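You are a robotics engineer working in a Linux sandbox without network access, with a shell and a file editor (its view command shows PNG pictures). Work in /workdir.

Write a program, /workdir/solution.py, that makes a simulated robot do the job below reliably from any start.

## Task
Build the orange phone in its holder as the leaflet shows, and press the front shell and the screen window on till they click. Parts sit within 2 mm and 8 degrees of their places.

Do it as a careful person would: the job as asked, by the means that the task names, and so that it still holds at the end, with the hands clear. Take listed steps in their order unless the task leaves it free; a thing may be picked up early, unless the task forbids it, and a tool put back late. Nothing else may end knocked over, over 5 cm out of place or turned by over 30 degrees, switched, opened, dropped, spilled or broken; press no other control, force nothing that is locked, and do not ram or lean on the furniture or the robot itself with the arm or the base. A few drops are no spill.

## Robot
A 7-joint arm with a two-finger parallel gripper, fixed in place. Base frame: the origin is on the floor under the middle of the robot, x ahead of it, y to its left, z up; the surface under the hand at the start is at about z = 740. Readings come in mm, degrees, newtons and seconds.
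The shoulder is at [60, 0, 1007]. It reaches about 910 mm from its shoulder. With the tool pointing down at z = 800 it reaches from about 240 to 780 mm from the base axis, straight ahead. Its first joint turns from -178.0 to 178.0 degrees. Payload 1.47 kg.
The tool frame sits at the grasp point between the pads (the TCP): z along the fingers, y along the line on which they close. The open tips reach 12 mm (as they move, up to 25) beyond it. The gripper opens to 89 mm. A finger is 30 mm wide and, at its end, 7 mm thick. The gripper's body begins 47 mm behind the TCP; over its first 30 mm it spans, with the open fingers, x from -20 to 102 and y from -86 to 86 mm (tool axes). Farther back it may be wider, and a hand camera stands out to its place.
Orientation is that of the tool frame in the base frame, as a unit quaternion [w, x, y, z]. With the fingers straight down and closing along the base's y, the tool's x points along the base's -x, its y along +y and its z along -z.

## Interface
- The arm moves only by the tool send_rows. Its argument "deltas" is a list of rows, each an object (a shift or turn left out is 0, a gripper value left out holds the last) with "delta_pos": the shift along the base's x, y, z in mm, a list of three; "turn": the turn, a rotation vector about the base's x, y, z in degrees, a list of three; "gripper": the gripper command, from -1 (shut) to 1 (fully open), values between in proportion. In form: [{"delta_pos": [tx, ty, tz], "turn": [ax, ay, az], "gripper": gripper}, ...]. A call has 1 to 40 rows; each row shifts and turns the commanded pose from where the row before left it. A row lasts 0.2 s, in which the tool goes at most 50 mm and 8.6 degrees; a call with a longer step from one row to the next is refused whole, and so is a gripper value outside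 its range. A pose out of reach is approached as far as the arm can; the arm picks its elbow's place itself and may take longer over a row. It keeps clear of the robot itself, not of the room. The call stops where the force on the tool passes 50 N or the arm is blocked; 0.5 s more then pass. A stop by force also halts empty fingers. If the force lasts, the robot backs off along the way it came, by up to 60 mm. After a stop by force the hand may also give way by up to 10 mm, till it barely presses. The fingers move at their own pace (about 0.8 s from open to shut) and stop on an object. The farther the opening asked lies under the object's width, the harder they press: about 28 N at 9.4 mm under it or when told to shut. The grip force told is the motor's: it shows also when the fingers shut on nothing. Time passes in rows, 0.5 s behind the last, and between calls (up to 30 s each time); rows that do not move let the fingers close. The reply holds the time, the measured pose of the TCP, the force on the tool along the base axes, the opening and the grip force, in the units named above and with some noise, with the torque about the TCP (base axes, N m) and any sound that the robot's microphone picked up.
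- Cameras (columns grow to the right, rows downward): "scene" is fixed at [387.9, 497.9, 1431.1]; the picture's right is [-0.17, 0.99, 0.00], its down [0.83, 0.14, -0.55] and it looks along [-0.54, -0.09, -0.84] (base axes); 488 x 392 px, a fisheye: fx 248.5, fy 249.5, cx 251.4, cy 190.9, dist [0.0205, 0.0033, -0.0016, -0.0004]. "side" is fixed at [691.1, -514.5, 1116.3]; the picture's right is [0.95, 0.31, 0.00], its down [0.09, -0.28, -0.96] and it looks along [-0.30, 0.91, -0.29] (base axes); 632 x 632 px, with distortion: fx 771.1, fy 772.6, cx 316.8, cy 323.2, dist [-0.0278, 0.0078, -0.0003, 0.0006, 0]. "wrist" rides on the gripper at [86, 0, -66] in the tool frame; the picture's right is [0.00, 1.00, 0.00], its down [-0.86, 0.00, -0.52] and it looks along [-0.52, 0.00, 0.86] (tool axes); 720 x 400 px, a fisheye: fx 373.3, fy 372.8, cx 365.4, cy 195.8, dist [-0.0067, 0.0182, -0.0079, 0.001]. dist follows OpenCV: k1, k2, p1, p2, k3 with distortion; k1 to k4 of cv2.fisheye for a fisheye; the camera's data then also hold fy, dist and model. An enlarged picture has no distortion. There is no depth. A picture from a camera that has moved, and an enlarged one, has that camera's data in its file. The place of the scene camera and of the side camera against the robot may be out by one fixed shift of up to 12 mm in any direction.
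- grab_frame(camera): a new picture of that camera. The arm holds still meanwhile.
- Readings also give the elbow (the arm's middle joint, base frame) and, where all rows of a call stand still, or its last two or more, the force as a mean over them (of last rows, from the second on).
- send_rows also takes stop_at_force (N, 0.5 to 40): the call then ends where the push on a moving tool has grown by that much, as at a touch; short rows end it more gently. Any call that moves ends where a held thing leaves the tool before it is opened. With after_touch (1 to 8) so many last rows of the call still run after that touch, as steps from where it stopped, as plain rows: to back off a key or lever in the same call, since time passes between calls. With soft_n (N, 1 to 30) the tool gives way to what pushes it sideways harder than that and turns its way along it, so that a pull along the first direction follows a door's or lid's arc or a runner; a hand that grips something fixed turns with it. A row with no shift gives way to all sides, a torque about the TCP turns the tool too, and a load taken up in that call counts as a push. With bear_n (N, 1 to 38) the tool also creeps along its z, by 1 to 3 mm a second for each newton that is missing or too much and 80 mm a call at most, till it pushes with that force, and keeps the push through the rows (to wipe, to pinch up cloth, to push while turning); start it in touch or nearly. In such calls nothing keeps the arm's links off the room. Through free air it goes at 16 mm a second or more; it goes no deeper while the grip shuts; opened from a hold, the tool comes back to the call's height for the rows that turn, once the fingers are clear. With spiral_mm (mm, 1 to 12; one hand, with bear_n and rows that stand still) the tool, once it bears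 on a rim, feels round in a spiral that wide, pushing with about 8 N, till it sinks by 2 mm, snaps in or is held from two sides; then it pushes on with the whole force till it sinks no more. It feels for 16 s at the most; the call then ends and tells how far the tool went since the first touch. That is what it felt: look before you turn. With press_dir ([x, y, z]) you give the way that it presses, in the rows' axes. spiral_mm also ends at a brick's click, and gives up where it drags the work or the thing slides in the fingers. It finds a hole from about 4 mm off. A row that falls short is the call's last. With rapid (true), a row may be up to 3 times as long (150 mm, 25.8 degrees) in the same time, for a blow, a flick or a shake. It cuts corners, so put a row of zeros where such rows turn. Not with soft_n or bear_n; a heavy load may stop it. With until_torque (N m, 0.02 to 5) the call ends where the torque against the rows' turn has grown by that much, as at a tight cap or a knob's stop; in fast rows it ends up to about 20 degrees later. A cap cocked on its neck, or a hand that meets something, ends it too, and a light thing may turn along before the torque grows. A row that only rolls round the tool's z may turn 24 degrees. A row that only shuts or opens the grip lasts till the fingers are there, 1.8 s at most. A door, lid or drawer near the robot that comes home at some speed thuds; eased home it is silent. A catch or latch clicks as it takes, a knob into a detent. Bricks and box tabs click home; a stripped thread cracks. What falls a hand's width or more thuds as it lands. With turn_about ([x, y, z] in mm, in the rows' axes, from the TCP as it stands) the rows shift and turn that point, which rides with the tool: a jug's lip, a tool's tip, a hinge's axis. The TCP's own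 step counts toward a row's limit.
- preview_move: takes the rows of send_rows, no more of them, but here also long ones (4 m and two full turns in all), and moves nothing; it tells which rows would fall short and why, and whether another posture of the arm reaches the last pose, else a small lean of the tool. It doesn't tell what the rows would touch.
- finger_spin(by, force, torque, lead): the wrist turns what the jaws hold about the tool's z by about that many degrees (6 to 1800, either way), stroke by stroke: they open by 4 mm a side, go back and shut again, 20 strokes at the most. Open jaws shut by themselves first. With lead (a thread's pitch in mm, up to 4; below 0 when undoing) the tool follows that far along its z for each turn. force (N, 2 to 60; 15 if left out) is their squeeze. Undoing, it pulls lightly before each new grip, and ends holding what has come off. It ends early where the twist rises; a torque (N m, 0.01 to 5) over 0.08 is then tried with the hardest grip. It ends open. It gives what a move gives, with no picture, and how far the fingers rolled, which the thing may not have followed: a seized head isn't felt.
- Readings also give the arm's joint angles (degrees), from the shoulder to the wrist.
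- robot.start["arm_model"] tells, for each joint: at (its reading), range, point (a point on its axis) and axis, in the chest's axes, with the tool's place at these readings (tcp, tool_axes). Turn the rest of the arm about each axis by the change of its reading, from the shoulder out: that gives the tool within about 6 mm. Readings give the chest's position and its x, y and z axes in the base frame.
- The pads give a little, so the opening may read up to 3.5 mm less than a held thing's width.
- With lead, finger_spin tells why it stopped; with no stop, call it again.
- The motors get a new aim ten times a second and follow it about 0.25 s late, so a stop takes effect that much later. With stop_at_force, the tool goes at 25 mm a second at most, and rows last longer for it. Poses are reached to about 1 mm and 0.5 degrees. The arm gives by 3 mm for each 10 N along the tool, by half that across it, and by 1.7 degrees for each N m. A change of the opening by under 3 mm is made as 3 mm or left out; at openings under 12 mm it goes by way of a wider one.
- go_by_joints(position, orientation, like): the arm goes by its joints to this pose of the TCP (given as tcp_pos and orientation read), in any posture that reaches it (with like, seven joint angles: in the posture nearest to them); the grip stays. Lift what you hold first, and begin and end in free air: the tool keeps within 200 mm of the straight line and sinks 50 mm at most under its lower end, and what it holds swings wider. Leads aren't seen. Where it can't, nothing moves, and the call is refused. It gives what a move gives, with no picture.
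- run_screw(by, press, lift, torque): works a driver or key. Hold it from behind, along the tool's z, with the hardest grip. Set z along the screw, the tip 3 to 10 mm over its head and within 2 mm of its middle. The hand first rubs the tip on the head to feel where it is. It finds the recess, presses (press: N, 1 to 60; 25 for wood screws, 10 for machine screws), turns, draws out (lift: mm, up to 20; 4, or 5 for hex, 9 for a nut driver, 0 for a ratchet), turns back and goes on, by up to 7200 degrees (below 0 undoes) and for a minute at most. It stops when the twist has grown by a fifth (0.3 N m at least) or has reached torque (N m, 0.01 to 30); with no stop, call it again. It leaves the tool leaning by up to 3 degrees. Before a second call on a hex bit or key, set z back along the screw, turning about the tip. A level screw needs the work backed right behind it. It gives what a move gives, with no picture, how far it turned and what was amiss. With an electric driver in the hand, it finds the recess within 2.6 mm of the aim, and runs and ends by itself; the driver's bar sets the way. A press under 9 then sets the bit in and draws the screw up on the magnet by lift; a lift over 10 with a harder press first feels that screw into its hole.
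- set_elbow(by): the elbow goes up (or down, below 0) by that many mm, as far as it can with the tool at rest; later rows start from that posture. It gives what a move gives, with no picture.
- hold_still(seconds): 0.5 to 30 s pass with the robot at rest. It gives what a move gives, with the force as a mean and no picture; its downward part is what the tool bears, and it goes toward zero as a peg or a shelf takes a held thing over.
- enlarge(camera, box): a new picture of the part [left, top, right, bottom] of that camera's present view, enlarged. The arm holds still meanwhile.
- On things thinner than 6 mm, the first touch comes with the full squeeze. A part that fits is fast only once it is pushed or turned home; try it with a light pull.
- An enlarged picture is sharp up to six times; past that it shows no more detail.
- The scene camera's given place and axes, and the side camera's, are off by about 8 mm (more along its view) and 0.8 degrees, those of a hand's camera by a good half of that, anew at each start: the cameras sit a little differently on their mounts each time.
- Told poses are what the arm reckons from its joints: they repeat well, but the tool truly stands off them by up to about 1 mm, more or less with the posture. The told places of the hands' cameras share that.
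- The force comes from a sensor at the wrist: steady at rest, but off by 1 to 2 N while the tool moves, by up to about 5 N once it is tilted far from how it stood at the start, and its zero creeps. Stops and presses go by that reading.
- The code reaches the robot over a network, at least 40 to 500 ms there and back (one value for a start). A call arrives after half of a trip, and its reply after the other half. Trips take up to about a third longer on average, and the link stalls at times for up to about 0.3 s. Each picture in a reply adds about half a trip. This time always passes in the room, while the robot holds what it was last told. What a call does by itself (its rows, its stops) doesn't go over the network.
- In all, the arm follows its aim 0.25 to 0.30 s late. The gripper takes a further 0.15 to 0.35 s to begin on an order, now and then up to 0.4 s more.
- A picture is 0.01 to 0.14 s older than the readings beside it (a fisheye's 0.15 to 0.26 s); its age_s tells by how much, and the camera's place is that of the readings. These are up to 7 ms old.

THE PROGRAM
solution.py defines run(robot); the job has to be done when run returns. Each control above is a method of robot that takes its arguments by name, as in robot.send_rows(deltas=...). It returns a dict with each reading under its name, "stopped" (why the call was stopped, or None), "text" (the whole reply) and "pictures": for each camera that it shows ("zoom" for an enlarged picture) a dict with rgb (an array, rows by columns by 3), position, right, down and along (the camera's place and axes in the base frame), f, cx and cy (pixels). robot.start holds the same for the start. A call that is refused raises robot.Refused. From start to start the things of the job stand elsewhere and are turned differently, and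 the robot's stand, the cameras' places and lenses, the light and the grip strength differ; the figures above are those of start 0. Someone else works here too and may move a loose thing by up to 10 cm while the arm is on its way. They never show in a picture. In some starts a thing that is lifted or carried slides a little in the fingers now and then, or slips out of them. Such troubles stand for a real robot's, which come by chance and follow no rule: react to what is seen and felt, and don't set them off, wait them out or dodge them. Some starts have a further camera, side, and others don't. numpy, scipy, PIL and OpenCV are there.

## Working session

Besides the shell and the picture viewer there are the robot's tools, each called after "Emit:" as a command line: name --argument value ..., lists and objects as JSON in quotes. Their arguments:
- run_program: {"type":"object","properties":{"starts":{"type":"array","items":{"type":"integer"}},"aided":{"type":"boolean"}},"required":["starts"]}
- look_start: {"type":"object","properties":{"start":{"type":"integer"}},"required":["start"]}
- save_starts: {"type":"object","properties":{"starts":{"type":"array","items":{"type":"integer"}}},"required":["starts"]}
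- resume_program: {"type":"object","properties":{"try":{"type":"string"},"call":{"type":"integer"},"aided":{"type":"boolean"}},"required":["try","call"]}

Start 0 reads:
clock: 0.0
tcp_pos: [460.2, -48.3, 1002.7]
orientation: [0.0, -0.001, 1.0, 0.0]
contact_force: [0.0, 0.0, 0.0]
torque: [0.0, 0.0, 0.0]
opening: 88.9
grip_force: 0.1
joint angles: [-94.2, -50.7, 63.9, 122.1, 44.1, 87.2, 135.4]
elbow: [121.9, 208.3, 1211.0]
chest position: [0.2, 0.1, 1007.0]
chest axes: [[1.0, 0.0, 0.0], [0.0, 1.0, 0.0], [0.0, 0.0, 1.0]]
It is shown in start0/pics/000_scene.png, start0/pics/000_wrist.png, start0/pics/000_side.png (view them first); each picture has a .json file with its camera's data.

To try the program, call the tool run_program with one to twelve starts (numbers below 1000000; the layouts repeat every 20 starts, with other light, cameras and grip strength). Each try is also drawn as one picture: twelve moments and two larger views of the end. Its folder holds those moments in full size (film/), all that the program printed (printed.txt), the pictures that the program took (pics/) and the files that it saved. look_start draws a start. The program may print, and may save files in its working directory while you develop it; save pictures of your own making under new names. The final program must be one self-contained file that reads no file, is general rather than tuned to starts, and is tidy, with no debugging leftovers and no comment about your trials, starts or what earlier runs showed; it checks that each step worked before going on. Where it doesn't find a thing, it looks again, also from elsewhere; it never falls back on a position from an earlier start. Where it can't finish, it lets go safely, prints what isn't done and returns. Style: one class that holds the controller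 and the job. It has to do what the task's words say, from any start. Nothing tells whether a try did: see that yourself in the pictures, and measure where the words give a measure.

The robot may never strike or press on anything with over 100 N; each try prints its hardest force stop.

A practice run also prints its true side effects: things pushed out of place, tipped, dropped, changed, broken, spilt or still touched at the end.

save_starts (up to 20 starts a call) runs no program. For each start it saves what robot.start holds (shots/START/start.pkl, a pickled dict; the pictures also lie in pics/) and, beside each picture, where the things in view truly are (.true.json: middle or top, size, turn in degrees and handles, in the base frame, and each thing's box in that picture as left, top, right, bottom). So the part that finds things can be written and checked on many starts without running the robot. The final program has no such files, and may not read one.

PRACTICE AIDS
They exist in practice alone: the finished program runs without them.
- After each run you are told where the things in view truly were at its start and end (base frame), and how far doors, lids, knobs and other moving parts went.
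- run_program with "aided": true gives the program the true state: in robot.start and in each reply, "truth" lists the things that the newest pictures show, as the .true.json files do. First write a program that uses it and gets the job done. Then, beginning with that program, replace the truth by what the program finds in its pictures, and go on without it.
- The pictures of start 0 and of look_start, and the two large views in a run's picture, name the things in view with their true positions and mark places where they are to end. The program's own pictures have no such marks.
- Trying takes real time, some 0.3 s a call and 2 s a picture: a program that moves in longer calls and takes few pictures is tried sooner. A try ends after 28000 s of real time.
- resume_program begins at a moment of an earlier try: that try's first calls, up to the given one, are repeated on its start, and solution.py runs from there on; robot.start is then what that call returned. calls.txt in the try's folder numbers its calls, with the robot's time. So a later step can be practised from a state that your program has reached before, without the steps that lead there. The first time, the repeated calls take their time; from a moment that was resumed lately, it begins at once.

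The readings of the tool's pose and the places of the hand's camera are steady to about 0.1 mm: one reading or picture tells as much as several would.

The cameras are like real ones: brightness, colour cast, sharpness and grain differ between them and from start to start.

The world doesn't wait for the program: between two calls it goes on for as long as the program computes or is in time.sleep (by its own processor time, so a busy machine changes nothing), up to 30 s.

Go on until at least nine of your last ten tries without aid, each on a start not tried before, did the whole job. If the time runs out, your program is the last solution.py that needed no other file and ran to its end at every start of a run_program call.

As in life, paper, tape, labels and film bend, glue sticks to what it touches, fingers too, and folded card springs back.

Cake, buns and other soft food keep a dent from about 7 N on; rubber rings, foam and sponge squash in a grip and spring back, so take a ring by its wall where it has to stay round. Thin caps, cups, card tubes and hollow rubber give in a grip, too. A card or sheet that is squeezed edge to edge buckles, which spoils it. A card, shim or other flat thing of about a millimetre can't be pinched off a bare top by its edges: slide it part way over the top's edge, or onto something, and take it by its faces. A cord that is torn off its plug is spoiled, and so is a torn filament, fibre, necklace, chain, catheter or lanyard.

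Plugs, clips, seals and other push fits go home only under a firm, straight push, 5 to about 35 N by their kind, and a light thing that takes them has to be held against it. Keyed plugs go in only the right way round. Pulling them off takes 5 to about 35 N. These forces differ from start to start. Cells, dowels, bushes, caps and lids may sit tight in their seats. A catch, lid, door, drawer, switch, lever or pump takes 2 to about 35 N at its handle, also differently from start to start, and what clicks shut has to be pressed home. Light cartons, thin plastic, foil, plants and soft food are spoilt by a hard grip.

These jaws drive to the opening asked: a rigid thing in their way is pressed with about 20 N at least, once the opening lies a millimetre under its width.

```bash
cd /workdir; ls -laR . | head -50; for f in start0/pics/*.json; do echo $f; cat $f; echo; done; nproc; free -g; python3 -c "import cv2, scipy, numpy, sys; print(cv2.__version__, scipy.__version__, numpy.__version__, sys.version)"
```

```text
.:
total 16
drwxr-xr-x  4 agent agent 4096 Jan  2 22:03 .
drwxr-xr-x 22 root  root  4096 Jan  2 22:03 ..
drwxr-xr-x  2 agent agent 4096 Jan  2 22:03 pics
drwxr-xr-x  3 agent agent 4096 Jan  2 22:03 start0

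./pics:
total 8
drwxr-xr-x 2 agent agent 4096 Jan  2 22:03 .
drwxr-xr-x 4 agent agent 4096 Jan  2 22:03 ..

./start0:
total 12
drwxr-xr-x 3 agent agent 4096 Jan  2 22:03 .
drwxr-xr-x 4 agent agent 4096 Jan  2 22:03 ..
drwxr-xr-x 2 agent agent 4096 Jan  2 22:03 pics

./start0/pics:
total 1408
drwxr-xr-x 2 agent agent   4096 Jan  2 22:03 .
drwxr-xr-x 3 agent agent   4096 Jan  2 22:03 ..
-rw-r--r-- 1 agent agent    273 Jan  1  1970 000_scene.json
-rw-r--r-- 1 agent agent 313179 Jan  1  1970 000_scene.png
-rw-r--r-- 1 agent agent    275 Jan  1  1970 000_side.json
-rw-r--r-- 1 agent agent 616036 Jan  1  1970 000_side.png
-rw-r--r-- 1 agent agent    268 Jan  1  1970 000_wrist.json
-rw-r--r-- 1 agent agent 485077 Jan  1  1970 000_wrist.png
start0/pics/000_scene.json
{"position": [387.9, 497.9, 1431.1], "right": [-0.1697, 0.9855, 0.0], "down": [0.8254, 0.1421, -0.5464], "along": [-0.5385, -0.0927, -0.8375], "f": 248.5, "cx": 251.4, "cy": 190.9, "fy": 249.5, "dist": [0.0205, 0.0033, -0.0016, -0.0004], "model": "fisheye", "age_s": 0.215}
start0/pics/000_side.json
{"position": [691.1, -514.5, 1116.3], "right": [0.9499, 0.3127, 0.0], "down": [0.0913, -0.2775, -0.9564], "along": [-0.2991, 0.9084, -0.2921], "f": 771.1, "cx": 316.8, "cy": 323.2, "fy": 772.6, "dist": [-0.0278, 0.0078, -0.0003, 0.0006, 0], "model": "radial", "age_s": 0.082}
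start0/pics/000_wrist.json
{"position": [374.2, -48.1, 1068.1], "right": [-0.003, 1.0, 0.0004], "down": [0.8564, 0.0024, 0.5163], "along": [0.5163, 0.0018, -0.8564], "f": 373.3, "cx": 365.4, "cy": 195.8, "fy": 372.8, "dist": [-0.0067, 0.0182, -0.0079, 0.001], "model": "fisheye", "age_s": 0.178}
2
               total        used        free      shared  buff/cache   available
Mem:               3           0           3           0           0           3
Swap:              0           0           0
4.12.0 1.16.1 2.3.5 3.13.15 (main, Aug  5 2026, 12:25:43) [GCC 15.3.0]
```

View /workdir/start0/pics/000_scene.png

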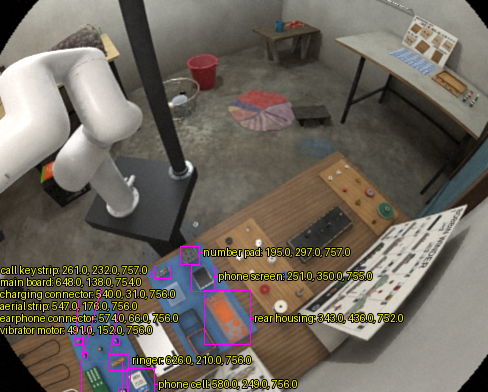

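View /workdir/start0/pics/000_wrist.png

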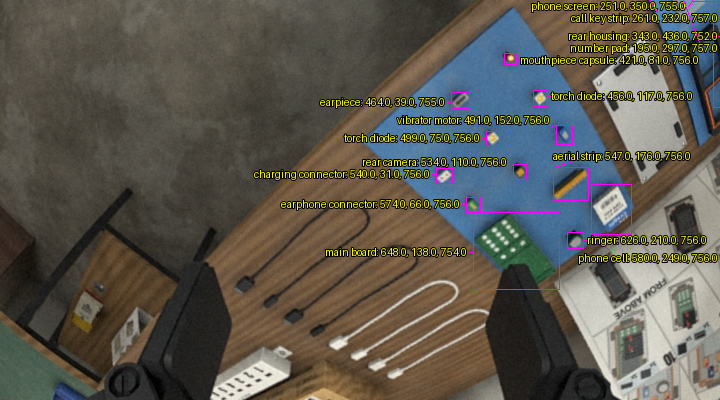

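View /workdir/start0/pics/000_side.png

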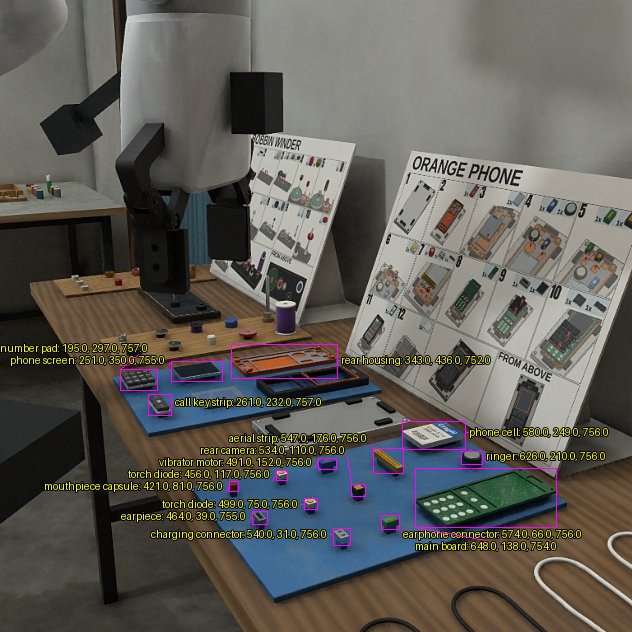

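Emit:
save_starts --starts '[0,1,2,3,4,5,6,7,8,9,10,11,12,13,14,15,16,17,18,19]'

```text
shots/0: start.pkl, pics/000_scene.true.json, pics/000_wrist.true.json, pics/000_side.true.json
shots/1: start.pkl, pics/000_scene.true.json, pics/000_wrist.true.json, pics/000_side.true.json
shots/2: start.pkl, pics/000_scene.true.json, pics/000_wrist.true.json, pics/000_side.true.json
shots/3: start.pkl, pics/000_scene.true.json, pics/000_wrist.true.json, pics/000_side.true.json
shots/4: start.pkl, pics/000_scene.true.json, pics/000_wrist.true.json, pics/000_side.true.json
shots/5: start.pkl, pics/000_scene.true.json, pics/000_wrist.true.json, pics/000_side.true.json
shots/6: start.pkl, pics/000_scene.true.json, pics/000_wrist.true.json, pics/000_side.true.json
shots/7: start.pkl, pics/000_scene.true.json, pics/000_wrist.true.json, pics/000_side.true.json
shots/8: start.pkl, pics/000_scene.true.json, pics/000_wrist.true.json, pics/000_side.true.json
shots/9: start.pkl, pics/000_scene.true.json, pics/000_wrist.true.json, pics/000_side.true.json
shots/10: start.pkl, pics/000_scene.true.json, pics/000_wrist.true.json, pics/000_side.true.json
shots/11: start.pkl, pics/000_scene.true.json, pics/000_wrist.true.json, pics/000_side.true.json
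shots/12: start.pkl, pics/000_scene.true.json, pics/000_wrist.true.json, pics/000_side.true.json
shots/13: start.pkl, pics/000_scene.true.json, pics/000_wrist.true.json, pics/000_side.true.json
shots/14: start.pkl, pics/000_scene.true.json, pics/000_wrist.true.json, pics/000_side.true.json
shots/15: start.pkl, pics/000_scene.true.json, pics/000_wrist.true.json, pics/000_side.true.json
shots/16: start.pkl, pics/000_scene.true.json, pics/000_wrist.true.json, pics/000_side.true.json
shots/17: start.pkl, pics/000_scene.true.json, pics/000_wrist.true.json, pics/000_side.true.json
shots/18: start.pkl, pics/000_scene.true.json, pics/000_wrist.true.json, pics/000_side.true.json
shots/19: start.pkl, pics/000_scene.true.json, pics/000_wrist.true.json, pics/000_side.true.json
```

```bash
cd /workdir; ls shots/0 shots/0/pics; cat shots/0/pics/000_wrist.true.json; echo; cat shots/0/pics/000_side.true.json; echo; python3 -c "
import pickle
s=pickle.load(open('shots/0/start.pkl','rb'))
for k,v in s.items():
    if k=='pictures':
        for c,p in v.items(): print(c,{a:(b if a!='rgb' else b.shape) for a,b in p.items()})
    else: print(k,v)
"
```

```text
shots/0:
pics
start.pkl

shots/0/pics:
000_scene.json
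000_scene.png
000_scene.true.json
000_side.json
000_side.png
000_side.true.json
000_wrist.json
000_wrist.png
000_wrist.true.json
{"time_s": 0.0, "things": [{"name": "rear housing", "centre": [343.0, 436.0, 752.0], "size": [58.0, 136.0, 13.0], "yaw": -47.0, "tilt": 0, "foot_top_z": [746.0, 759.0], "box": [713, -32, 780, 107]}, {"name": "phone cell", "centre": [580.0, 249.0, 756.0], "size": [38.0, 56.0, 6.0], "yaw": -44.0, "tilt": 0, "foot_top_z": [753.0, 759.0], "box": [591, 184, 631, 234]}, {"name": "ringer", "centre": [626.0, 210.0, 756.0], "size": [20.0, 20.0, 6.0], "yaw": -44.0, "tilt": 0, "foot_top_z": [753.0, 759.0], "box": [567, 232, 583, 248]}, {"name": "vibrator motor", "centre": [491.0, 152.0, 756.0], "size": [8.0, 16.0, 6.0], "yaw": -44.0, "tilt": 0, "foot_top_z": [753.0, 759.0], "box": [556, 125, 572, 144]}, {"name": "rear camera", "centre": [534.0, 110.0, 756.0], "size": [10.0, 10.0, 6.0], "yaw": -44.0, "tilt": 0, "foot_top_z": [753.0, 759.0], "box": [513, 164, 526, 179]}, {"name": "torch diode", "centre": [456.0, 117.0, 756.0], "size": [9.0, 9.0, 6.0], "yaw": -44.0, "tilt": 0, "foot_top_z": [753.0, 759.0], "box": [533, 90, 547, 106]}, {"name": "torch diode", "centre": [499.0, 75.0, 756.0], "size": [9.0, 9.0, 6.0], "yaw": -44.0, "tilt": 0, "foot_top_z": [753.0, 759.0], "box": [486, 131, 499, 145]}, {"name": "earphone connector", "centre": [574.0, 66.0, 756.0], "size": [8.0, 13.0, 6.0], "yaw": -44.0, "tilt": 0, "foot_top_z": [753.0, 759.0], "box": [466, 197, 480, 212]}, {"name": "aerial strip", "centre": [547.0, 176.0, 756.0], "size": [44.0, 8.0, 6.0], "yaw": -44.0, "tilt": 0, "foot_top_z": [753.0, 759.0], "box": [553, 167, 588, 200]}, {"name": "charging connector", "centre": [540.0, 31.0, 756.0], "size": [13.0, 8.0, 6.0], "yaw": -44.0, "tilt": 0, "foot_top_z":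 [753.0, 759.0], "box": [436, 168, 452, 183]}, {"name": "mouthpiece capsule", "centre": [421.0, 81.0, 756.0], "size": [8.0, 8.0, 6.0], "yaw": -44.0, "tilt": 0, "foot_top_z": [753.0, 759.0], "box": [504, 53, 516, 64]}, {"name": "main board", "centre": [648.0, 138.0, 754.0], "size": [50.0, 127.0, 3.0], "yaw": -44.0, "tilt": 0, "foot_top_z": [753.0, 756.0], "box": [473, 212, 559, 289]}, {"name": "phone screen", "centre": [251.0, 350.0, 755.0], "size": [44.0, 56.0, 4.0], "yaw": -47.0, "tilt": 0, "foot_top_z": [753.0, 757.0], "box": [692, -96, 757, 1]}, {"name": "earpiece", "centre": [464.0, 39.0, 755.0], "size": [15.0, 7.0, 4.0], "yaw": -44.0, "tilt": 0, "foot_top_z": [753.0, 757.0], "box": [451, 92, 469, 108]}, {"name": "call key strip", "centre": [261.0, 232.0, 757.0], "size": [44.0, 16.0, 7.0], "yaw": -47.0, "tilt": 0, "foot_top_z": [753.0, 760.0], "box": [626, -105, 688, -40]}, {"name": "number pad", "centre": [195.0, 297.0, 757.0], "size": [44.0, 37.0, 7.0], "yaw": -47.0, "tilt": 0, "foot_top_z": [753.0, 760.0], "box": [660, -153, 738, -61]}]}
{"time_s": 0.0, "things": [{"name": "rear housing", "centre": [343.0, 436.0, 752.0], "size": [58.0, 136.0, 13.0], "yaw": -47.0, "tilt": 0, "foot_top_z": [746.0, 759.0], "box": [231, 344, 337, 378]}, {"name": "phone cell", "centre": [580.0, 249.0, 756.0], "size": [38.0, 56.0, 6.0], "yaw": -44.0, "tilt": 0, "foot_top_z": [753.0, 759.0], "box": [402, 421, 465, 449]}, {"name": "ringer", "centre": [626.0, 210.0, 756.0], "size": [20.0, 20.0, 6.0], "yaw": -44.0, "tilt": 0, "foot_top_z": [753.0, 759.0], "box": [461, 451, 482, 464]}, {"name": "vibrator motor", "centre": [491.0, 152.0, 756.0], "size": [8.0, 16.0, 6.0], "yaw": -44.0, "tilt": 0, "foot_top_z": [753.0, 759.0], "box": [318, 458, 336, 469]}, {"name": "rear camera", "centre": [534.0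, 110.0, 756.0], "size": [10.0, 10.0, 6.0], "yaw": -44.0, "tilt": 0, "foot_top_z": [753.0, 759.0], "box": [351, 484, 365, 496]}, {"name": "torch diode", "centre": [456.0, 117.0, 756.0], "size": [9.0, 9.0, 6.0], "yaw": -44.0, "tilt": 0, "foot_top_z": [753.0, 759.0], "box": [276, 470, 287, 480]}, {"name": "torch diode", "centre": [499.0, 75.0, 756.0], "size": [9.0, 9.0, 6.0], "yaw": -44.0, "tilt": 0, "foot_top_z": [753.0, 759.0], "box": [304, 498, 317, 509]}, {"name": "earphone connector", "centre": [574.0, 66.0, 756.0], "size": [8.0, 13.0, 6.0], "yaw": -44.0, "tilt": 0, "foot_top_z": [753.0, 759.0], "box": [381, 515, 399, 529]}, {"name": "aerial strip", "centre": [547.0, 176.0, 756.0], "size": [44.0, 8.0, 6.0], "yaw": -44.0, "tilt": 0, "foot_top_z": [753.0, 759.0], "box": [373, 448, 403, 473]}, {"name": "charging connector", "centre": [540.0, 31.0, 756.0], "size": [13.0, 8.0, 6.0], "yaw": -44.0, "tilt": 0, "foot_top_z": [753.0, 759.0], "box": [333, 528, 350, 545]}, {"name": "mouthpiece capsule", "centre": [421.0, 81.0, 756.0], "size": [8.0, 8.0, 6.0], "yaw": -44.0, "tilt": 0, "foot_top_z": [753.0, 759.0], "box": [229, 481, 238, 491]}, {"name": "main board", "centre": [648.0, 138.0, 754.0], "size": [50.0, 127.0, 3.0], "yaw": -44.0, "tilt": 0, "foot_top_z": [753.0, 756.0], "box": [415, 468, 556, 527]}, {"name": "phone screen", "centre": [251.0, 350.0, 755.0], "size": [44.0, 56.0, 4.0], "yaw": -47.0, "tilt": 0, "foot_top_z": [753.0, 757.0], "box": [171, 361, 222, 381]}, {"name": "earpiece", "centre": [464.0, 39.0, 755.0], "size": [15.0, 7.0, 4.0], "yaw": -44.0, "tilt": 0, "foot_top_z": [753.0, 757.0], "box": [252, 511, 267, 524]}, {"name": "call key strip", "centre": [261.0, 232.0, 757.0], "size": [44.0, 16.0, 7.0], "yaw": -47.0, "tilt": 0, "foot_top_z": [753.0, 760.0], "box":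 [148, 394, 171, 415]}, {"name": "number pad", "centre": [195.0, 297.0, 757.0], "size": [44.0, 37.0, 7.0], "yaw": -47.0, "tilt": 0, "foot_top_z": [753.0, 760.0], "box": [120, 369, 157, 390]}]}
stopped None
text clock: 0.0
tcp_pos: [460.2, -48.3, 1002.7]
orientation: [0.0, -0.001, 1.0, 0.0]
contact_force: [0.0, 0.0, 0.0]
torque: [0.0, 0.0, 0.0]
opening: 88.9
grip_force: 0.1
joint angles: [-94.2, -50.7, 63.9, 122.1, 44.1, 87.2, 135.4]
elbow: [121.9, 208.3, 1211.0]
chest position: [0.2, 0.1, 1007.0]
chest axes: [[1.0, 0.0, 0.0], [0.0, 1.0, 0.0], [0.0, 0.0, 1.0]]
clock 0.0
tcp_pos [460.2, -48.3, 1002.7]
orientation [0.0, -0.001, 1.0, 0.0]
contact_force [0.0, 0.0, 0.0]
torque [0.0, 0.0, 0.0]
opening 88.9
grip_force 0.1
joint angles [-94.2, -50.7, 63.9, 122.1, 44.1, 87.2, 135.4]
elbow [121.9, 208.3, 1211.0]
chest position [0.2, 0.1, 1007.0]
chest axes [[1.0, 0.0, 0.0], [0.0, 1.0, 0.0], [0.0, 0.0, 1.0]]
scene {'position': array([ 387.9,  497.9, 1431.1]), 'right': array([-0.1697,  0.9855,  0.    ]), 'down': array([ 0.8254,  0.1421, -0.5464]), 'along': array([-0.5385, -0.0927, -0.8375]), 'f': 248.5, 'cx': 251.4, 'cy': 190.9, 'fy': 249.5, 'dist': array([ 0.0205,  0.0033, -0.0016, -0.0004]), 'model': 'fisheye', 'age_s': 0.215, 'rgb': (392, 488, 3)}
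wrist {'position': array([ 374.2,  -48.1, 1068.1]), 'right': array([-3.e-03,  1.e+00,  4.e-04]), 'down': array([0.8564, 0.0024, 0.5163]), 'along': array([ 0.5163,  0.0018, -0.8564]), 'f': 373.3, 'cx': 365.4, 'cy': 195.8, 'fy': 372.8, 'dist': array([-0.0067,  0.0182, -0.0079,  0.001 ]), 'model': 'fisheye', 'age_s': 0.178, 'rgb': (400, 720, 3)}
side {'position': array([ 691.1, -514.5, 1116.3]), 'right': array([0.9499, 0.3127, 0.    ]), 'down': array([ 0.0913, -0.2775, -0.9564]), 'along': array([-0.2991,  0.9084, -0.2921]), 'f': 771.1, 'cx': 316.8, 'cy': 323.2, 'fy': 772.6, 'dist': array([-0.0278,  0.0078, -0.0003,  0.0006,  0.    ]), 'model': 'radial', 'age_s': 0.082, 'rgb': (632, 632, 3)}
arm_model {'at': [-94.15, -50.65, 63.94, 122.06, 44.08, 87.25, 135.45], 'range': [[-175.0, 175.0], [-116.0, 118.0], [-175.0, 175.0], [-3.0, 181.0], [-175.0, 175.0], [-95.0, 178.0], [-175.0, 175.0]], 'point': [[60.0, 0.0, 0.0], [60.0, 0.0, 0.0], [76.4, 226.0, 185.8], [122.4, 208.0, 203.6], [406.1, 4.8, 242.6], [406.1, 4.8, 242.6], [460.3, -48.4, 145.5]], 'axis': [[0.0, 0.0, 1.0], [0.9974, -0.0724, 0.0], [0.056, 0.7713, 0.634], [0.4794, 0.5363, -0.6947], [0.7125, -0.7, -0.0486], [0.7008, 0.7133, 0.0002], [-0.0003, 0.0006, -1.0]], 'slides': [False, False, False, False, False, False, False], 'tcp': [460.2, -48.3, -4.3], 'tool_axes': [[-1.0, -0.001, 0.0003], [-0.001, 1.0, 0.0006], [-0.0003, 0.0006, -1.0]]}
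```

```bash
cd /workdir; mkdir -p v; python3 -c "
import pickle,json,cv2,numpy as np
for cam in ['side','scene','wrist']:
    ims=[]
    for i in range(20):
        s=pickle.load(open(f'shots/{i}/start.pkl','rb'))
        if cam in s['pictures']:
            im=s['pictures'][cam]['rgb'][:,:,::-1].copy()
        else: im=np.zeros((10,10,3),np.uint8)
        if cam=='side': print(i,s['tcp_pos'],s['orientation'],{c:(p['rgb'].shape,p['position'].tolist(),p['f'],p['model'] if 'model' in p else None) for c,p in s['pictures'].items()})
        im=cv2.resize(im,(400,300) if cam!='wrist' else (450,250),interpolation=cv2.INTER_AREA)
        cv2.putText(im,str(i),(5,25),0,0.8,(0,255,255),2)
        ims.append(im)
    cv2.imwrite(f'v/all_{cam}.png',np.vstack([np.hstack(ims[r*4:r*4+4]) for r in range(5)]))
"
```

```text
0 [460.2, -48.3, 1002.7] [0.0, -0.001, 1.0, 0.0] {'scene': ((392, 488, 3), [387.9, 497.9, 1431.1], 248.5, 'fisheye'), 'wrist': ((400, 720, 3), [374.2, -48.1, 1068.1], 373.3, 'fisheye'), 'side': ((632, 632, 3), [691.1, -514.5, 1116.3], 771.1, 'radial')}
1 [437.3, 306.2, 998.9] [0.0, 0.0, 1.0, 0.0] {'scene': ((392, 488, 3), [414.5, -639.4, 1436.5], 248.5, 'fisheye'), 'wrist': ((400, 720, 3), [351.4, 307.0, 1064.3], 373.3, 'fisheye'), 'side': ((632, 632, 3), [827.6, -476.8, 1039.6], 707.3, 'radial')}
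2 [389.4, 250.2, 1066.7] [0.001, 0.001, 1.0, 0.0] {'scene': ((392, 488, 3), [62.6, 481.5, 1287.9], 248.5, 'fisheye'), 'wrist': ((400, 720, 3), [303.6, 250.6, 1132.3], 373.3, 'fisheye'), 'side': ((632, 632, 3), [-247.1, 379.6, 1311.9], 733.9, 'radial')}
3 [445.1, 127.3, 1021.0] [0.0, 0.0, 1.0, 0.0] {'scene': ((392, 488, 3), [54.4, 636.9, 1272.3], 248.5, 'fisheye'), 'wrist': ((400, 720, 3), [359.1, 127.8, 1086.2], 373.3, 'fisheye'), 'side': ((632, 632, 3), [1025.3, -670.5, 1467.0], 829.5, 'radial')}
4 [416.9, -201.3, 1061.6] [0.0, 0.0, 1.0, 0.0] {'scene': ((392, 488, 3), [220.8, 627.9, 1286.1], 248.5, 'fisheye'), 'wrist': ((400, 720, 3), [331.0, -200.8, 1126.7], 373.3, 'fisheye'), 'side': ((632, 632, 3), [-22.3, -664.7, 1340.4], 756.3, 'radial')}
5 [380.3, -93.8, 1079.8] [0.0, 0.0, 1.0, -0.001] {'scene': ((392, 488, 3), [216.1, -498.4, 1428.0], 248.5, 'fisheye'), 'wrist': ((400, 720, 3), [294.3, -93.2, 1145.3], 373.3, 'fisheye'), 'side': ((632, 632, 3), [2.9, -634.3, 1427.7], 738.0, 'radial')}
6 [425.7, -38.4, 1032.1] [0.0, 0.001, 1.0, 0.001] {'scene': ((392, 488, 3), [415.6, 492.5, 1275.7], 248.5, 'fisheye'), 'wrist': ((400, 720, 3), [339.8, -37.6, 1097.5], 373.3, 'fisheye'), 'side': ((632, 632, 3), [28.4, -615.9, 1495.3], 829.5, 'radial')}
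7 [454.2, 274.2, 1024.8] [0.0, -0.001, 1.0, 0.0] {'scene': ((392, 488, 3), [417.8, 497.5, 1276.5], 248.5, 'fisheye'), 'wrist': ((400, 720, 3), [368.4, 274.7, 1090.5], 373.3, 'fisheye'), 'side': ((632, 632, 3), [967.3, -431.5, 1303.2], 729.1, 'radial')}
8 [407.6, 219.5, 1070.7] [0.001, 0.0, 1.0, 0.001] {'scene': ((392, 488, 3), [67.3, -498.9, 1435.6], 248.5, 'fisheye'), 'wrist': ((400, 720, 3), [321.9, 219.7, 1136.1], 373.3, 'fisheye'), 'side': ((632, 632, 3), [26.7, -779.8, 1135.7], 776.3, 'radial')}
9 [131.5, 408.8, 1015.4] [0.0, 0.0, 1.0, 0.0] {'scene': ((392, 488, 3), [229.9, 641.5, 1431.8], 248.5, 'fisheye'), 'wrist': ((400, 720, 3), [45.6, 409.1, 1080.7], 373.3, 'fisheye'), 'side': ((632, 632, 3), [696.6, -390.3, 1387.3], 674.0, 'radial')}
10 [129.7, 371.4, 1019.0] [0.0, 0.0, 1.0, 0.0] {'scene': ((392, 488, 3), [388.3, -484.0, 1439.4], 248.5, 'fisheye'), 'wrist': ((400, 720, 3), [43.8, 371.6, 1084.3], 373.3, 'fisheye'), 'side': ((632, 632, 3), [534.0, -328.6, 1530.9], 574.6, 'radial')}
11 [443.7, 131.6, 985.2] [0.0, 0.001, 1.0, 0.0] {'scene': ((392, 488, 3), [228.5, 480.0, 1284.0], 248.5, 'fisheye'), 'wrist': ((400, 720, 3), [357.8, 132.4, 1050.7], 373.3, 'fisheye'), 'side': ((632, 632, 3), [780.4, -458.4, 1303.5], 703.8, 'radial')}
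12 [121.6, 450.9, 990.1] [0.0, 0.001, 1.0, 0.0] {'scene': ((392, 488, 3), [391.6, -482.2, 1439.1], 248.5, 'fisheye'), 'wrist': ((400, 720, 3), [35.8, 451.3, 1055.5], 373.3, 'fisheye'), 'side': ((632, 632, 3), [912.4, -358.4, 1129.9], 708.6, 'radial')}
13 [448.3, 87.8, 984.8] [0.001, 0.001, 1.0, 0.0] {'scene': ((392, 488, 3), [237.7, 486.4, 1287.0], 248.5, 'fisheye'), 'wrist': ((400, 720, 3), [362.5, 88.3, 1050.3], 373.3, 'fisheye'), 'side': ((632, 632, 3), [699.8, -485.6, 1350.2], 653.2, 'radial')}
14 [368.6, 132.1, 1075.2] [0.0, 0.0, 1.0, -0.001] {'scene': ((392, 488, 3), [49.0, 632.2, 1436.3], 248.5, 'fisheye'), 'wrist': ((400, 720, 3), [282.7, 132.8, 1140.7], 373.3, 'fisheye'), 'side': ((632, 632, 3), [-199.5, 249.2, 1303.9], 789.4, 'radial')}
15 [372.4, 128.3, 1086.4] [0.0, 0.001, 1.0, 0.0] {'scene': ((392, 488, 3), [69.4, 496.6, 1439.2], 248.5, 'fisheye'), 'wrist': ((400, 720, 3), [286.2, 128.9, 1152.0], 373.3, 'fisheye'), 'side': ((632, 632, 3), [799.2, -469.9, 1415.6], 708.0, 'radial')}
16 [252.3, 408.1, 981.5] [-0.001, 0.0, 1.0, 0.0] {'scene': ((392, 488, 3), [402.7, -499.4, 1427.7], 248.5, 'fisheye'), 'wrist': ((400, 720, 3), [166.3, 408.3, 1047.0], 373.3, 'fisheye'), 'side': ((632, 632, 3), [818.0, -333.0, 1351.9], 709.6, 'radial')}
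17 [386.2, 358.2, 995.2] [0.0, 0.0, 1.0, 0.0] {'scene': ((392, 488, 3), [407.5, 481.4, 1279.8], 248.5, 'fisheye'), 'wrist': ((400, 720, 3), [300.2, 358.6, 1060.5], 373.3, 'fisheye'), 'side': ((632, 632, 3), [824.2, -454.2, 1361.1], 735.4, 'radial')}
18 [236.0, 289.8, 1081.1] [0.001, 0.001, 1.0, -0.001] {'scene': ((392, 488, 3), [385.4, -638.1, 1437.8], 248.5, 'fisheye'), 'wrist': ((400, 720, 3), [149.9, 290.3, 1146.4], 373.3, 'fisheye'), 'side': ((632, 632, 3), [528.7, -337.3, 1440.3], 647.4, 'radial')}
19 [293.8, 417.7, 1061.5] [0.0, 0.0, 1.0, 0.0] {'scene': ((392, 488, 3), [57.9, 636.3, 1274.0], 248.5, 'fisheye'), 'wrist': ((400, 720, 3), [207.7, 418.1, 1126.7], 373.3, 'fisheye'), 'side': ((632, 632, 3), [541.8, -386.6, 1397.3], 653.4, 'radial')}
```

View /workdir/v/all_side.png

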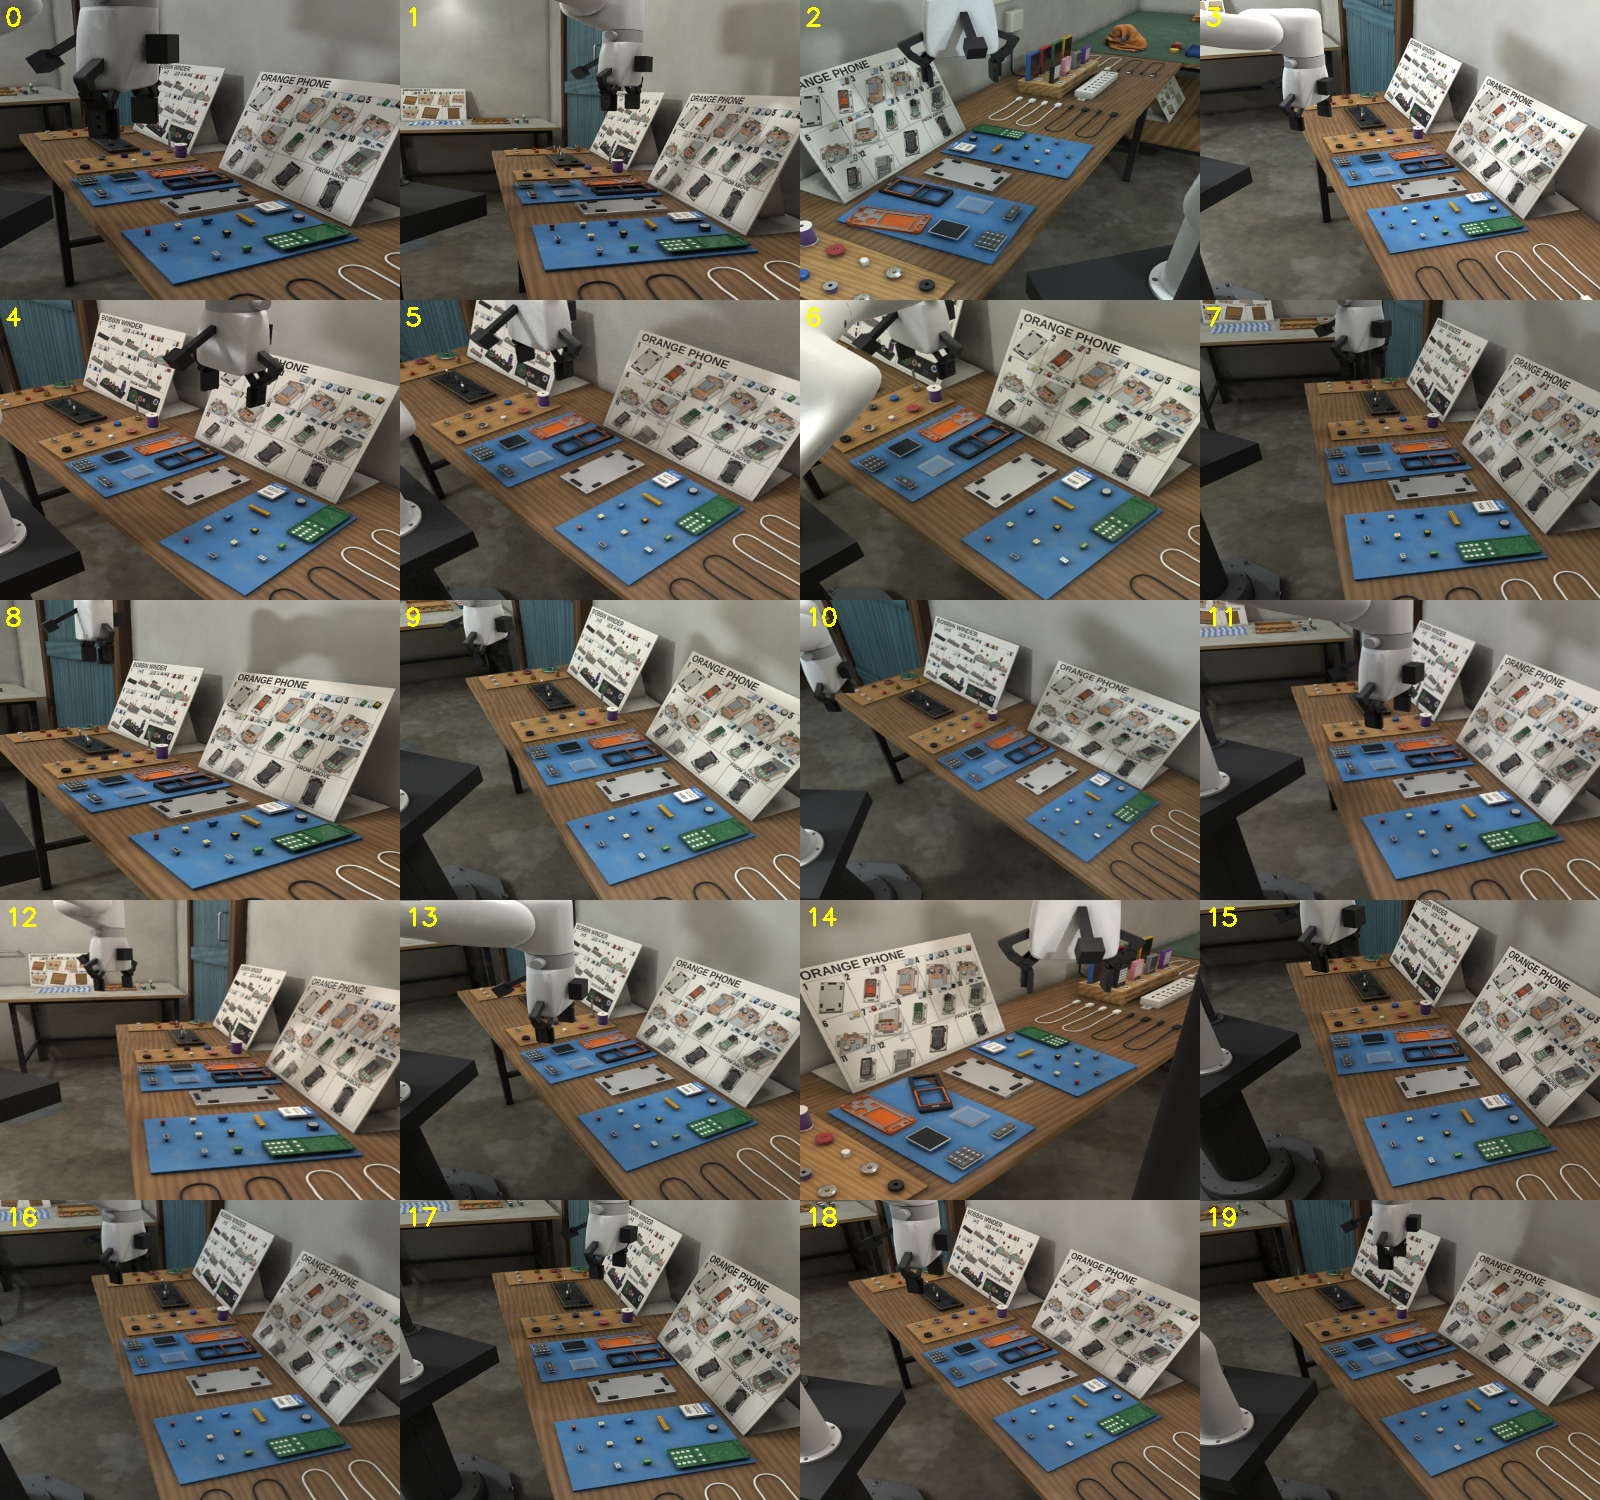

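View /workdir/v/all_wrist.png

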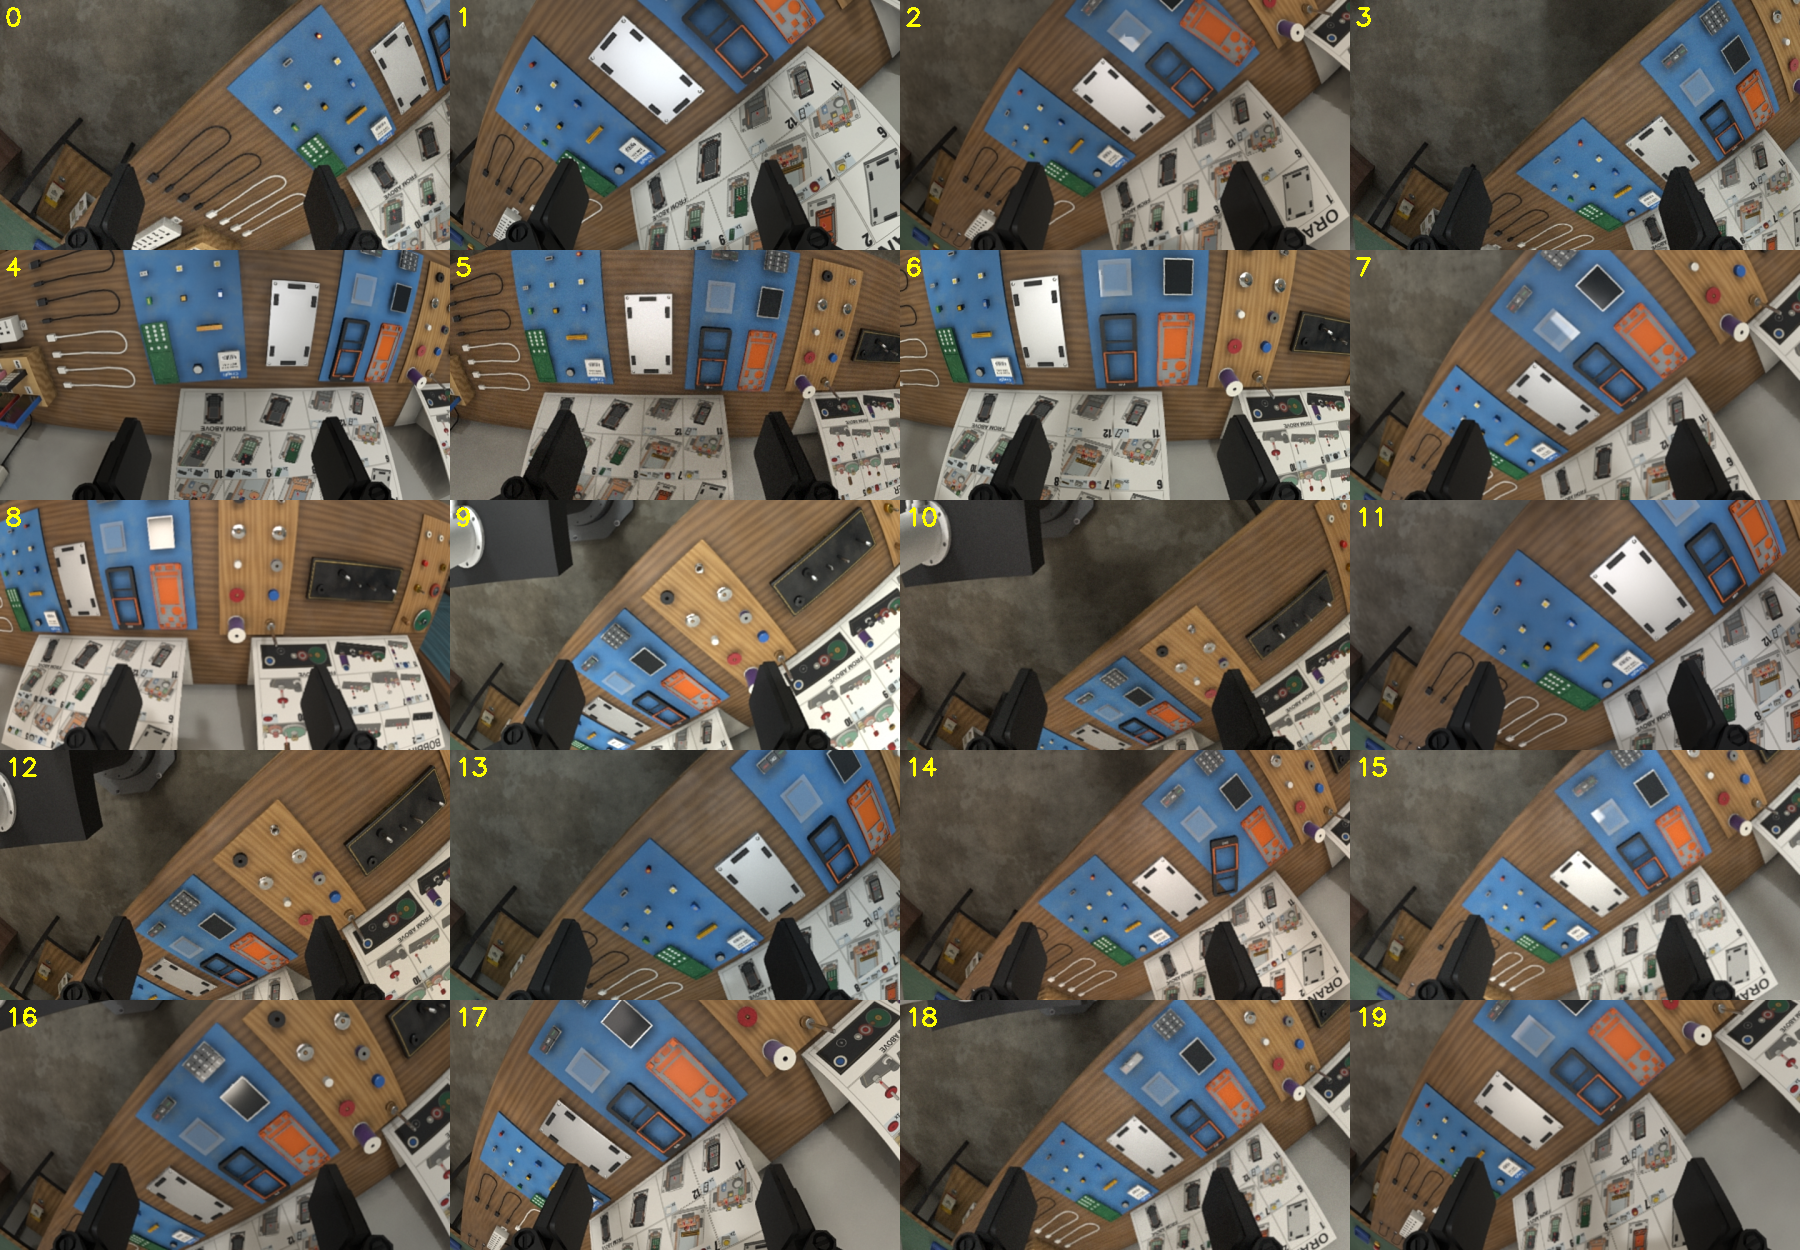

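```bash
cd /workdir; cat > tab.py <<'E'
import json,numpy as np,glob
for i in range(20):
    th={}
    for f in glob.glob(f'shots/{i}/pics/*.true.json'):
        for t in json.load(open(f))['things']:
            th[(t['name'],tuple(t.get('centre',t.get('top',[0]))))]=t
    if i==0: print(sorted(set(k[0] for k in th)))
    d={}
    for k,t in th.items(): d.setdefault(k[0],[]).append(t)
    h=d['rear housing'][0]; c=d.get('phone cell',[None])[0]
    print(i,len(th),'hous',h['centre'],h['yaw'],'cell',c and (c['centre'],c['yaw']), 'board',d.get('main board',[{}])[0].get('centre'), sorted(set(t['yaw'] for t in th.values())))
    extra=set(d)-{'rear housing','phone cell','ringer','vibrator motor','rear camera','torch diode','earphone connector','aerial strip','charging connector','mouthpiece capsule','main board','phone screen','earpiece','call key strip','number pad'}
    if extra: print('   ',[d[e] for e in extra])
E
python3 tab.py
```

```text
['aerial strip', 'call key strip', 'charging connector', 'earphone connector', 'earpiece', 'main board', 'mouthpiece capsule', 'number pad', 'phone cell', 'phone screen', 'rear camera', 'rear housing', 'ringer', 'torch diode', 'vibrator motor']
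0 16 hous [343.0, 436.0, 752.0] -47.0 cell ([580.0, 249.0, 756.0], -44.0) board [648.0, 138.0, 754.0] [-47.0, -44.0]
1 16 hous [343.0, 446.0, 752.0] -44.0 cell ([601.0, 242.0, 756.0], -47.0) board [664.0, 128.0, 754.0] [-47.0, -44.0]
2 16 hous [361.0, 400.0, 752.0] -30.0 cell ([623.0, 213.0, 756.0], -42.0) board [694.0, 105.0, 754.0] [-42.0, -41.0, -30.0]
3 16 hous [519.0, 483.0, 752.0] -45.0 cell ([769.0, 294.0, 756.0], -47.0) board [833.0, 180.0, 754.0] [-47.0, -45.0]
4 16 hous [514.0, 128.0, 752.0] -92.0 cell ([538.0, -200.0, 756.0], -85.0) board [518.0, -328.0, 754.0] [-92.0, -85.0]
5 16 hous [516.0, 71.0, 752.0] -92.0 cell ([535.0, -254.0, 756.0], -91.0) board [502.0, -380.0, 754.0] [-92.0, -91.0]
6 16 hous [513.0, 36.0, 752.0] -88.0 cell ([547.0, -281.0, 756.0], -91.0) board [514.0, -406.0, 754.0] [-91.0, -88.0]
7 16 hous [519.0, 396.0, 752.0] -44.0 cell ([773.0, 204.0, 756.0], -47.0) board [835.0, 89.0, 754.0] [-47.0, -44.0]
8 16 hous [506.0, 114.0, 752.0] -89.0 cell ([556.0, -191.0, 756.0], -90.0) board [524.0, -317.0, 754.0] [-90.0, -89.0]
9 16 hous [421.0, 448.0, 752.0] -47.0 cell ([648.0, 251.0, 756.0], -44.0) board [717.0, 140.0, 754.0] [-47.0, -44.0]
10 16 hous [524.0, 483.0, 752.0] -47.0 cell ([782.0, 282.0, 756.0], -45.0) board [848.0, 171.0, 754.0] [-47.0, -45.0]
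11 16 hous [384.0, 409.0, 752.0] -46.0 cell ([629.0, 217.0, 756.0], -42.0) board [701.0, 109.0, 754.0] [-46.0, -42.0]
12 16 hous [426.0, 519.0, 752.0] -46.0 cell ([676.0, 304.0, 756.0], -47.0) board [739.0, 191.0, 754.0] [-47.0, -46.0]
13 16 hous [444.0, 416.0, 752.0] -43.0 cell ([700.0, 212.0, 756.0], -45.0) board [766.0, 100.0, 754.0] [-45.0, -43.0]
14 16 hous [435.0, 418.0, 752.0] -44.0 cell ([700.0, 215.0, 756.0], -50.0) board [756.0, 98.0, 754.0] [-50.0, -44.0]
15 16 hous [453.0, 339.0, 752.0] -51.0 cell ([705.0, 136.0, 756.0], -46.0) board [771.0, 24.0, 754.0] [-51.0, -46.0]
16 16 hous [399.0, 525.0, 752.0] -44.0 cell ([676.0, 307.0, 756.0], -43.0) board [745.0, 197.0, 754.0] [-44.0, -43.0]
17 16 hous [424.0, 383.0, 752.0] -45.0 cell ([681.0, 169.0, 756.0], -47.0) board [743.0, 55.0, 754.0] [-47.0, -45.0]
18 16 hous [338.0, 509.0, 752.0] -44.0 cell ([594.0, 325.0, 756.0], -44.0) board [663.0, 215.0, 754.0] [-44.0]
19 16 hous [303.0, 496.0, 752.0] -44.0 cell ([563.0, 270.0, 756.0], -45.0) board [629.0, 158.0, 754.0] [-45.0, -44.0]
```

Emit:
look_start --start 5

```text
clock: 0.0
tcp_pos: [380.3, -93.8, 1079.8]
orientation: [0.0, 0.0, 1.0, -0.001]
contact_force: [0.0, 0.0, 0.0]
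torque: [0.0, 0.0, 0.0]
opening: 88.9
grip_force: 0.1
joint angles: [-91.0, -51.5, 45.8, 122.0, 34.4, 97.6, 126.8]
elbow: [101.0, 205.8, 1218.1]
chest position: [-0.0, -0.0, 1007.0]
chest axes: [[1.0, 0.0004, 0.0], [-0.0004, 1.0, 0.0], [0.0, 0.0, 1.0]]
pictures: runs/002_start5/pics/000_scene.png, runs/002_start5/pics/000_wrist.png, runs/002_start5/pics/000_side.png
```

View /workdir/runs/002_start5/pics/000_side.png

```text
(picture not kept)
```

View /workdir/runs/002_start5/pics/000_wrist.png

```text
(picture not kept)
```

```bash
cd /workdir; cat > lib_explore.py <<'E'
import numpy as np, cv2, pickle
from scipy.spatial.transform import Rotation as Rot
def q2R(q): return Rot.from_quat([q[1],q[2],q[3],q[0]]).as_matrix()
DOWN=np.diag([-1.,1,-1])
def Rz(a): return Rot.from_euler('z',a,degrees=True).as_matrix()
def Ry(a): return Rot.from_euler('y',a,degrees=True).as_matrix()
class X:
    def __init__(s,robot):
        s.r=robot; s.last=robot.start; s.p=np.array(robot.start['tcp_pos'],float); s.R=q2R(robot.start['orientation']); s.n=0
    def go(s,p,R=None,grip=None,step=40,**k):
        R=s.R if R is None else R
        d=np.array(p,float)-s.p; rv=np.degrees(Rot.from_matrix(R@s.R.T).as_rotvec())
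        n=int(max(1,np.ceil(np.linalg.norm(d)/step),np.ceil(np.linalg.norm(rv)/8)))
        row={'delta_pos':(d/n).tolist(),'turn':(rv/n).tolist()}
        if grip is not None: row['gripper']=grip
        s.last=s.r.send_rows(deltas=[row]*n,**k); s.p=np.array(p,float); s.R=R
        return s.last
    def save(s,name,rep):
        pickle.dump({k:v for k,v in rep.items()},open(f'{name}.pkl','wb'))
E
cat lib_explore.py > solution.py; cat >> solution.py <<'E'
def run(robot):
    x=X(robot)
    r=x.go([470,-165,960],Ry(-28)@DOWN); print(r['text']); print(r.keys(), r['pictures'].keys())
    r=robot.grab_frame(camera='wrist'); x.save('leaf0',r); print(r['text'])
    r=robot.enlarge(camera='wrist',box=[120,0,600,400]); x.save('leaf1',r); print(r['text'], {k:(v if k!='rgb' else v.shape) for k,v in r['pictures']['zoom'].items()})
    r=robot.enlarge(camera='wrist',box=[300,100,420,200]); x.save('leaf2',r); print(r['text'], {k:(v if k!='rgb' else v.shape) for k,v in r['pictures']['zoom'].items()})
    r=robot.enlarge(camera='side',box=[320,60,632,420]); x.save('leaf3',r); print(r['text'], {k:(v if k!='rgb' else v.shape) for k,v in r['pictures']['zoom'].items()})
E
```

```text
(no output)
```

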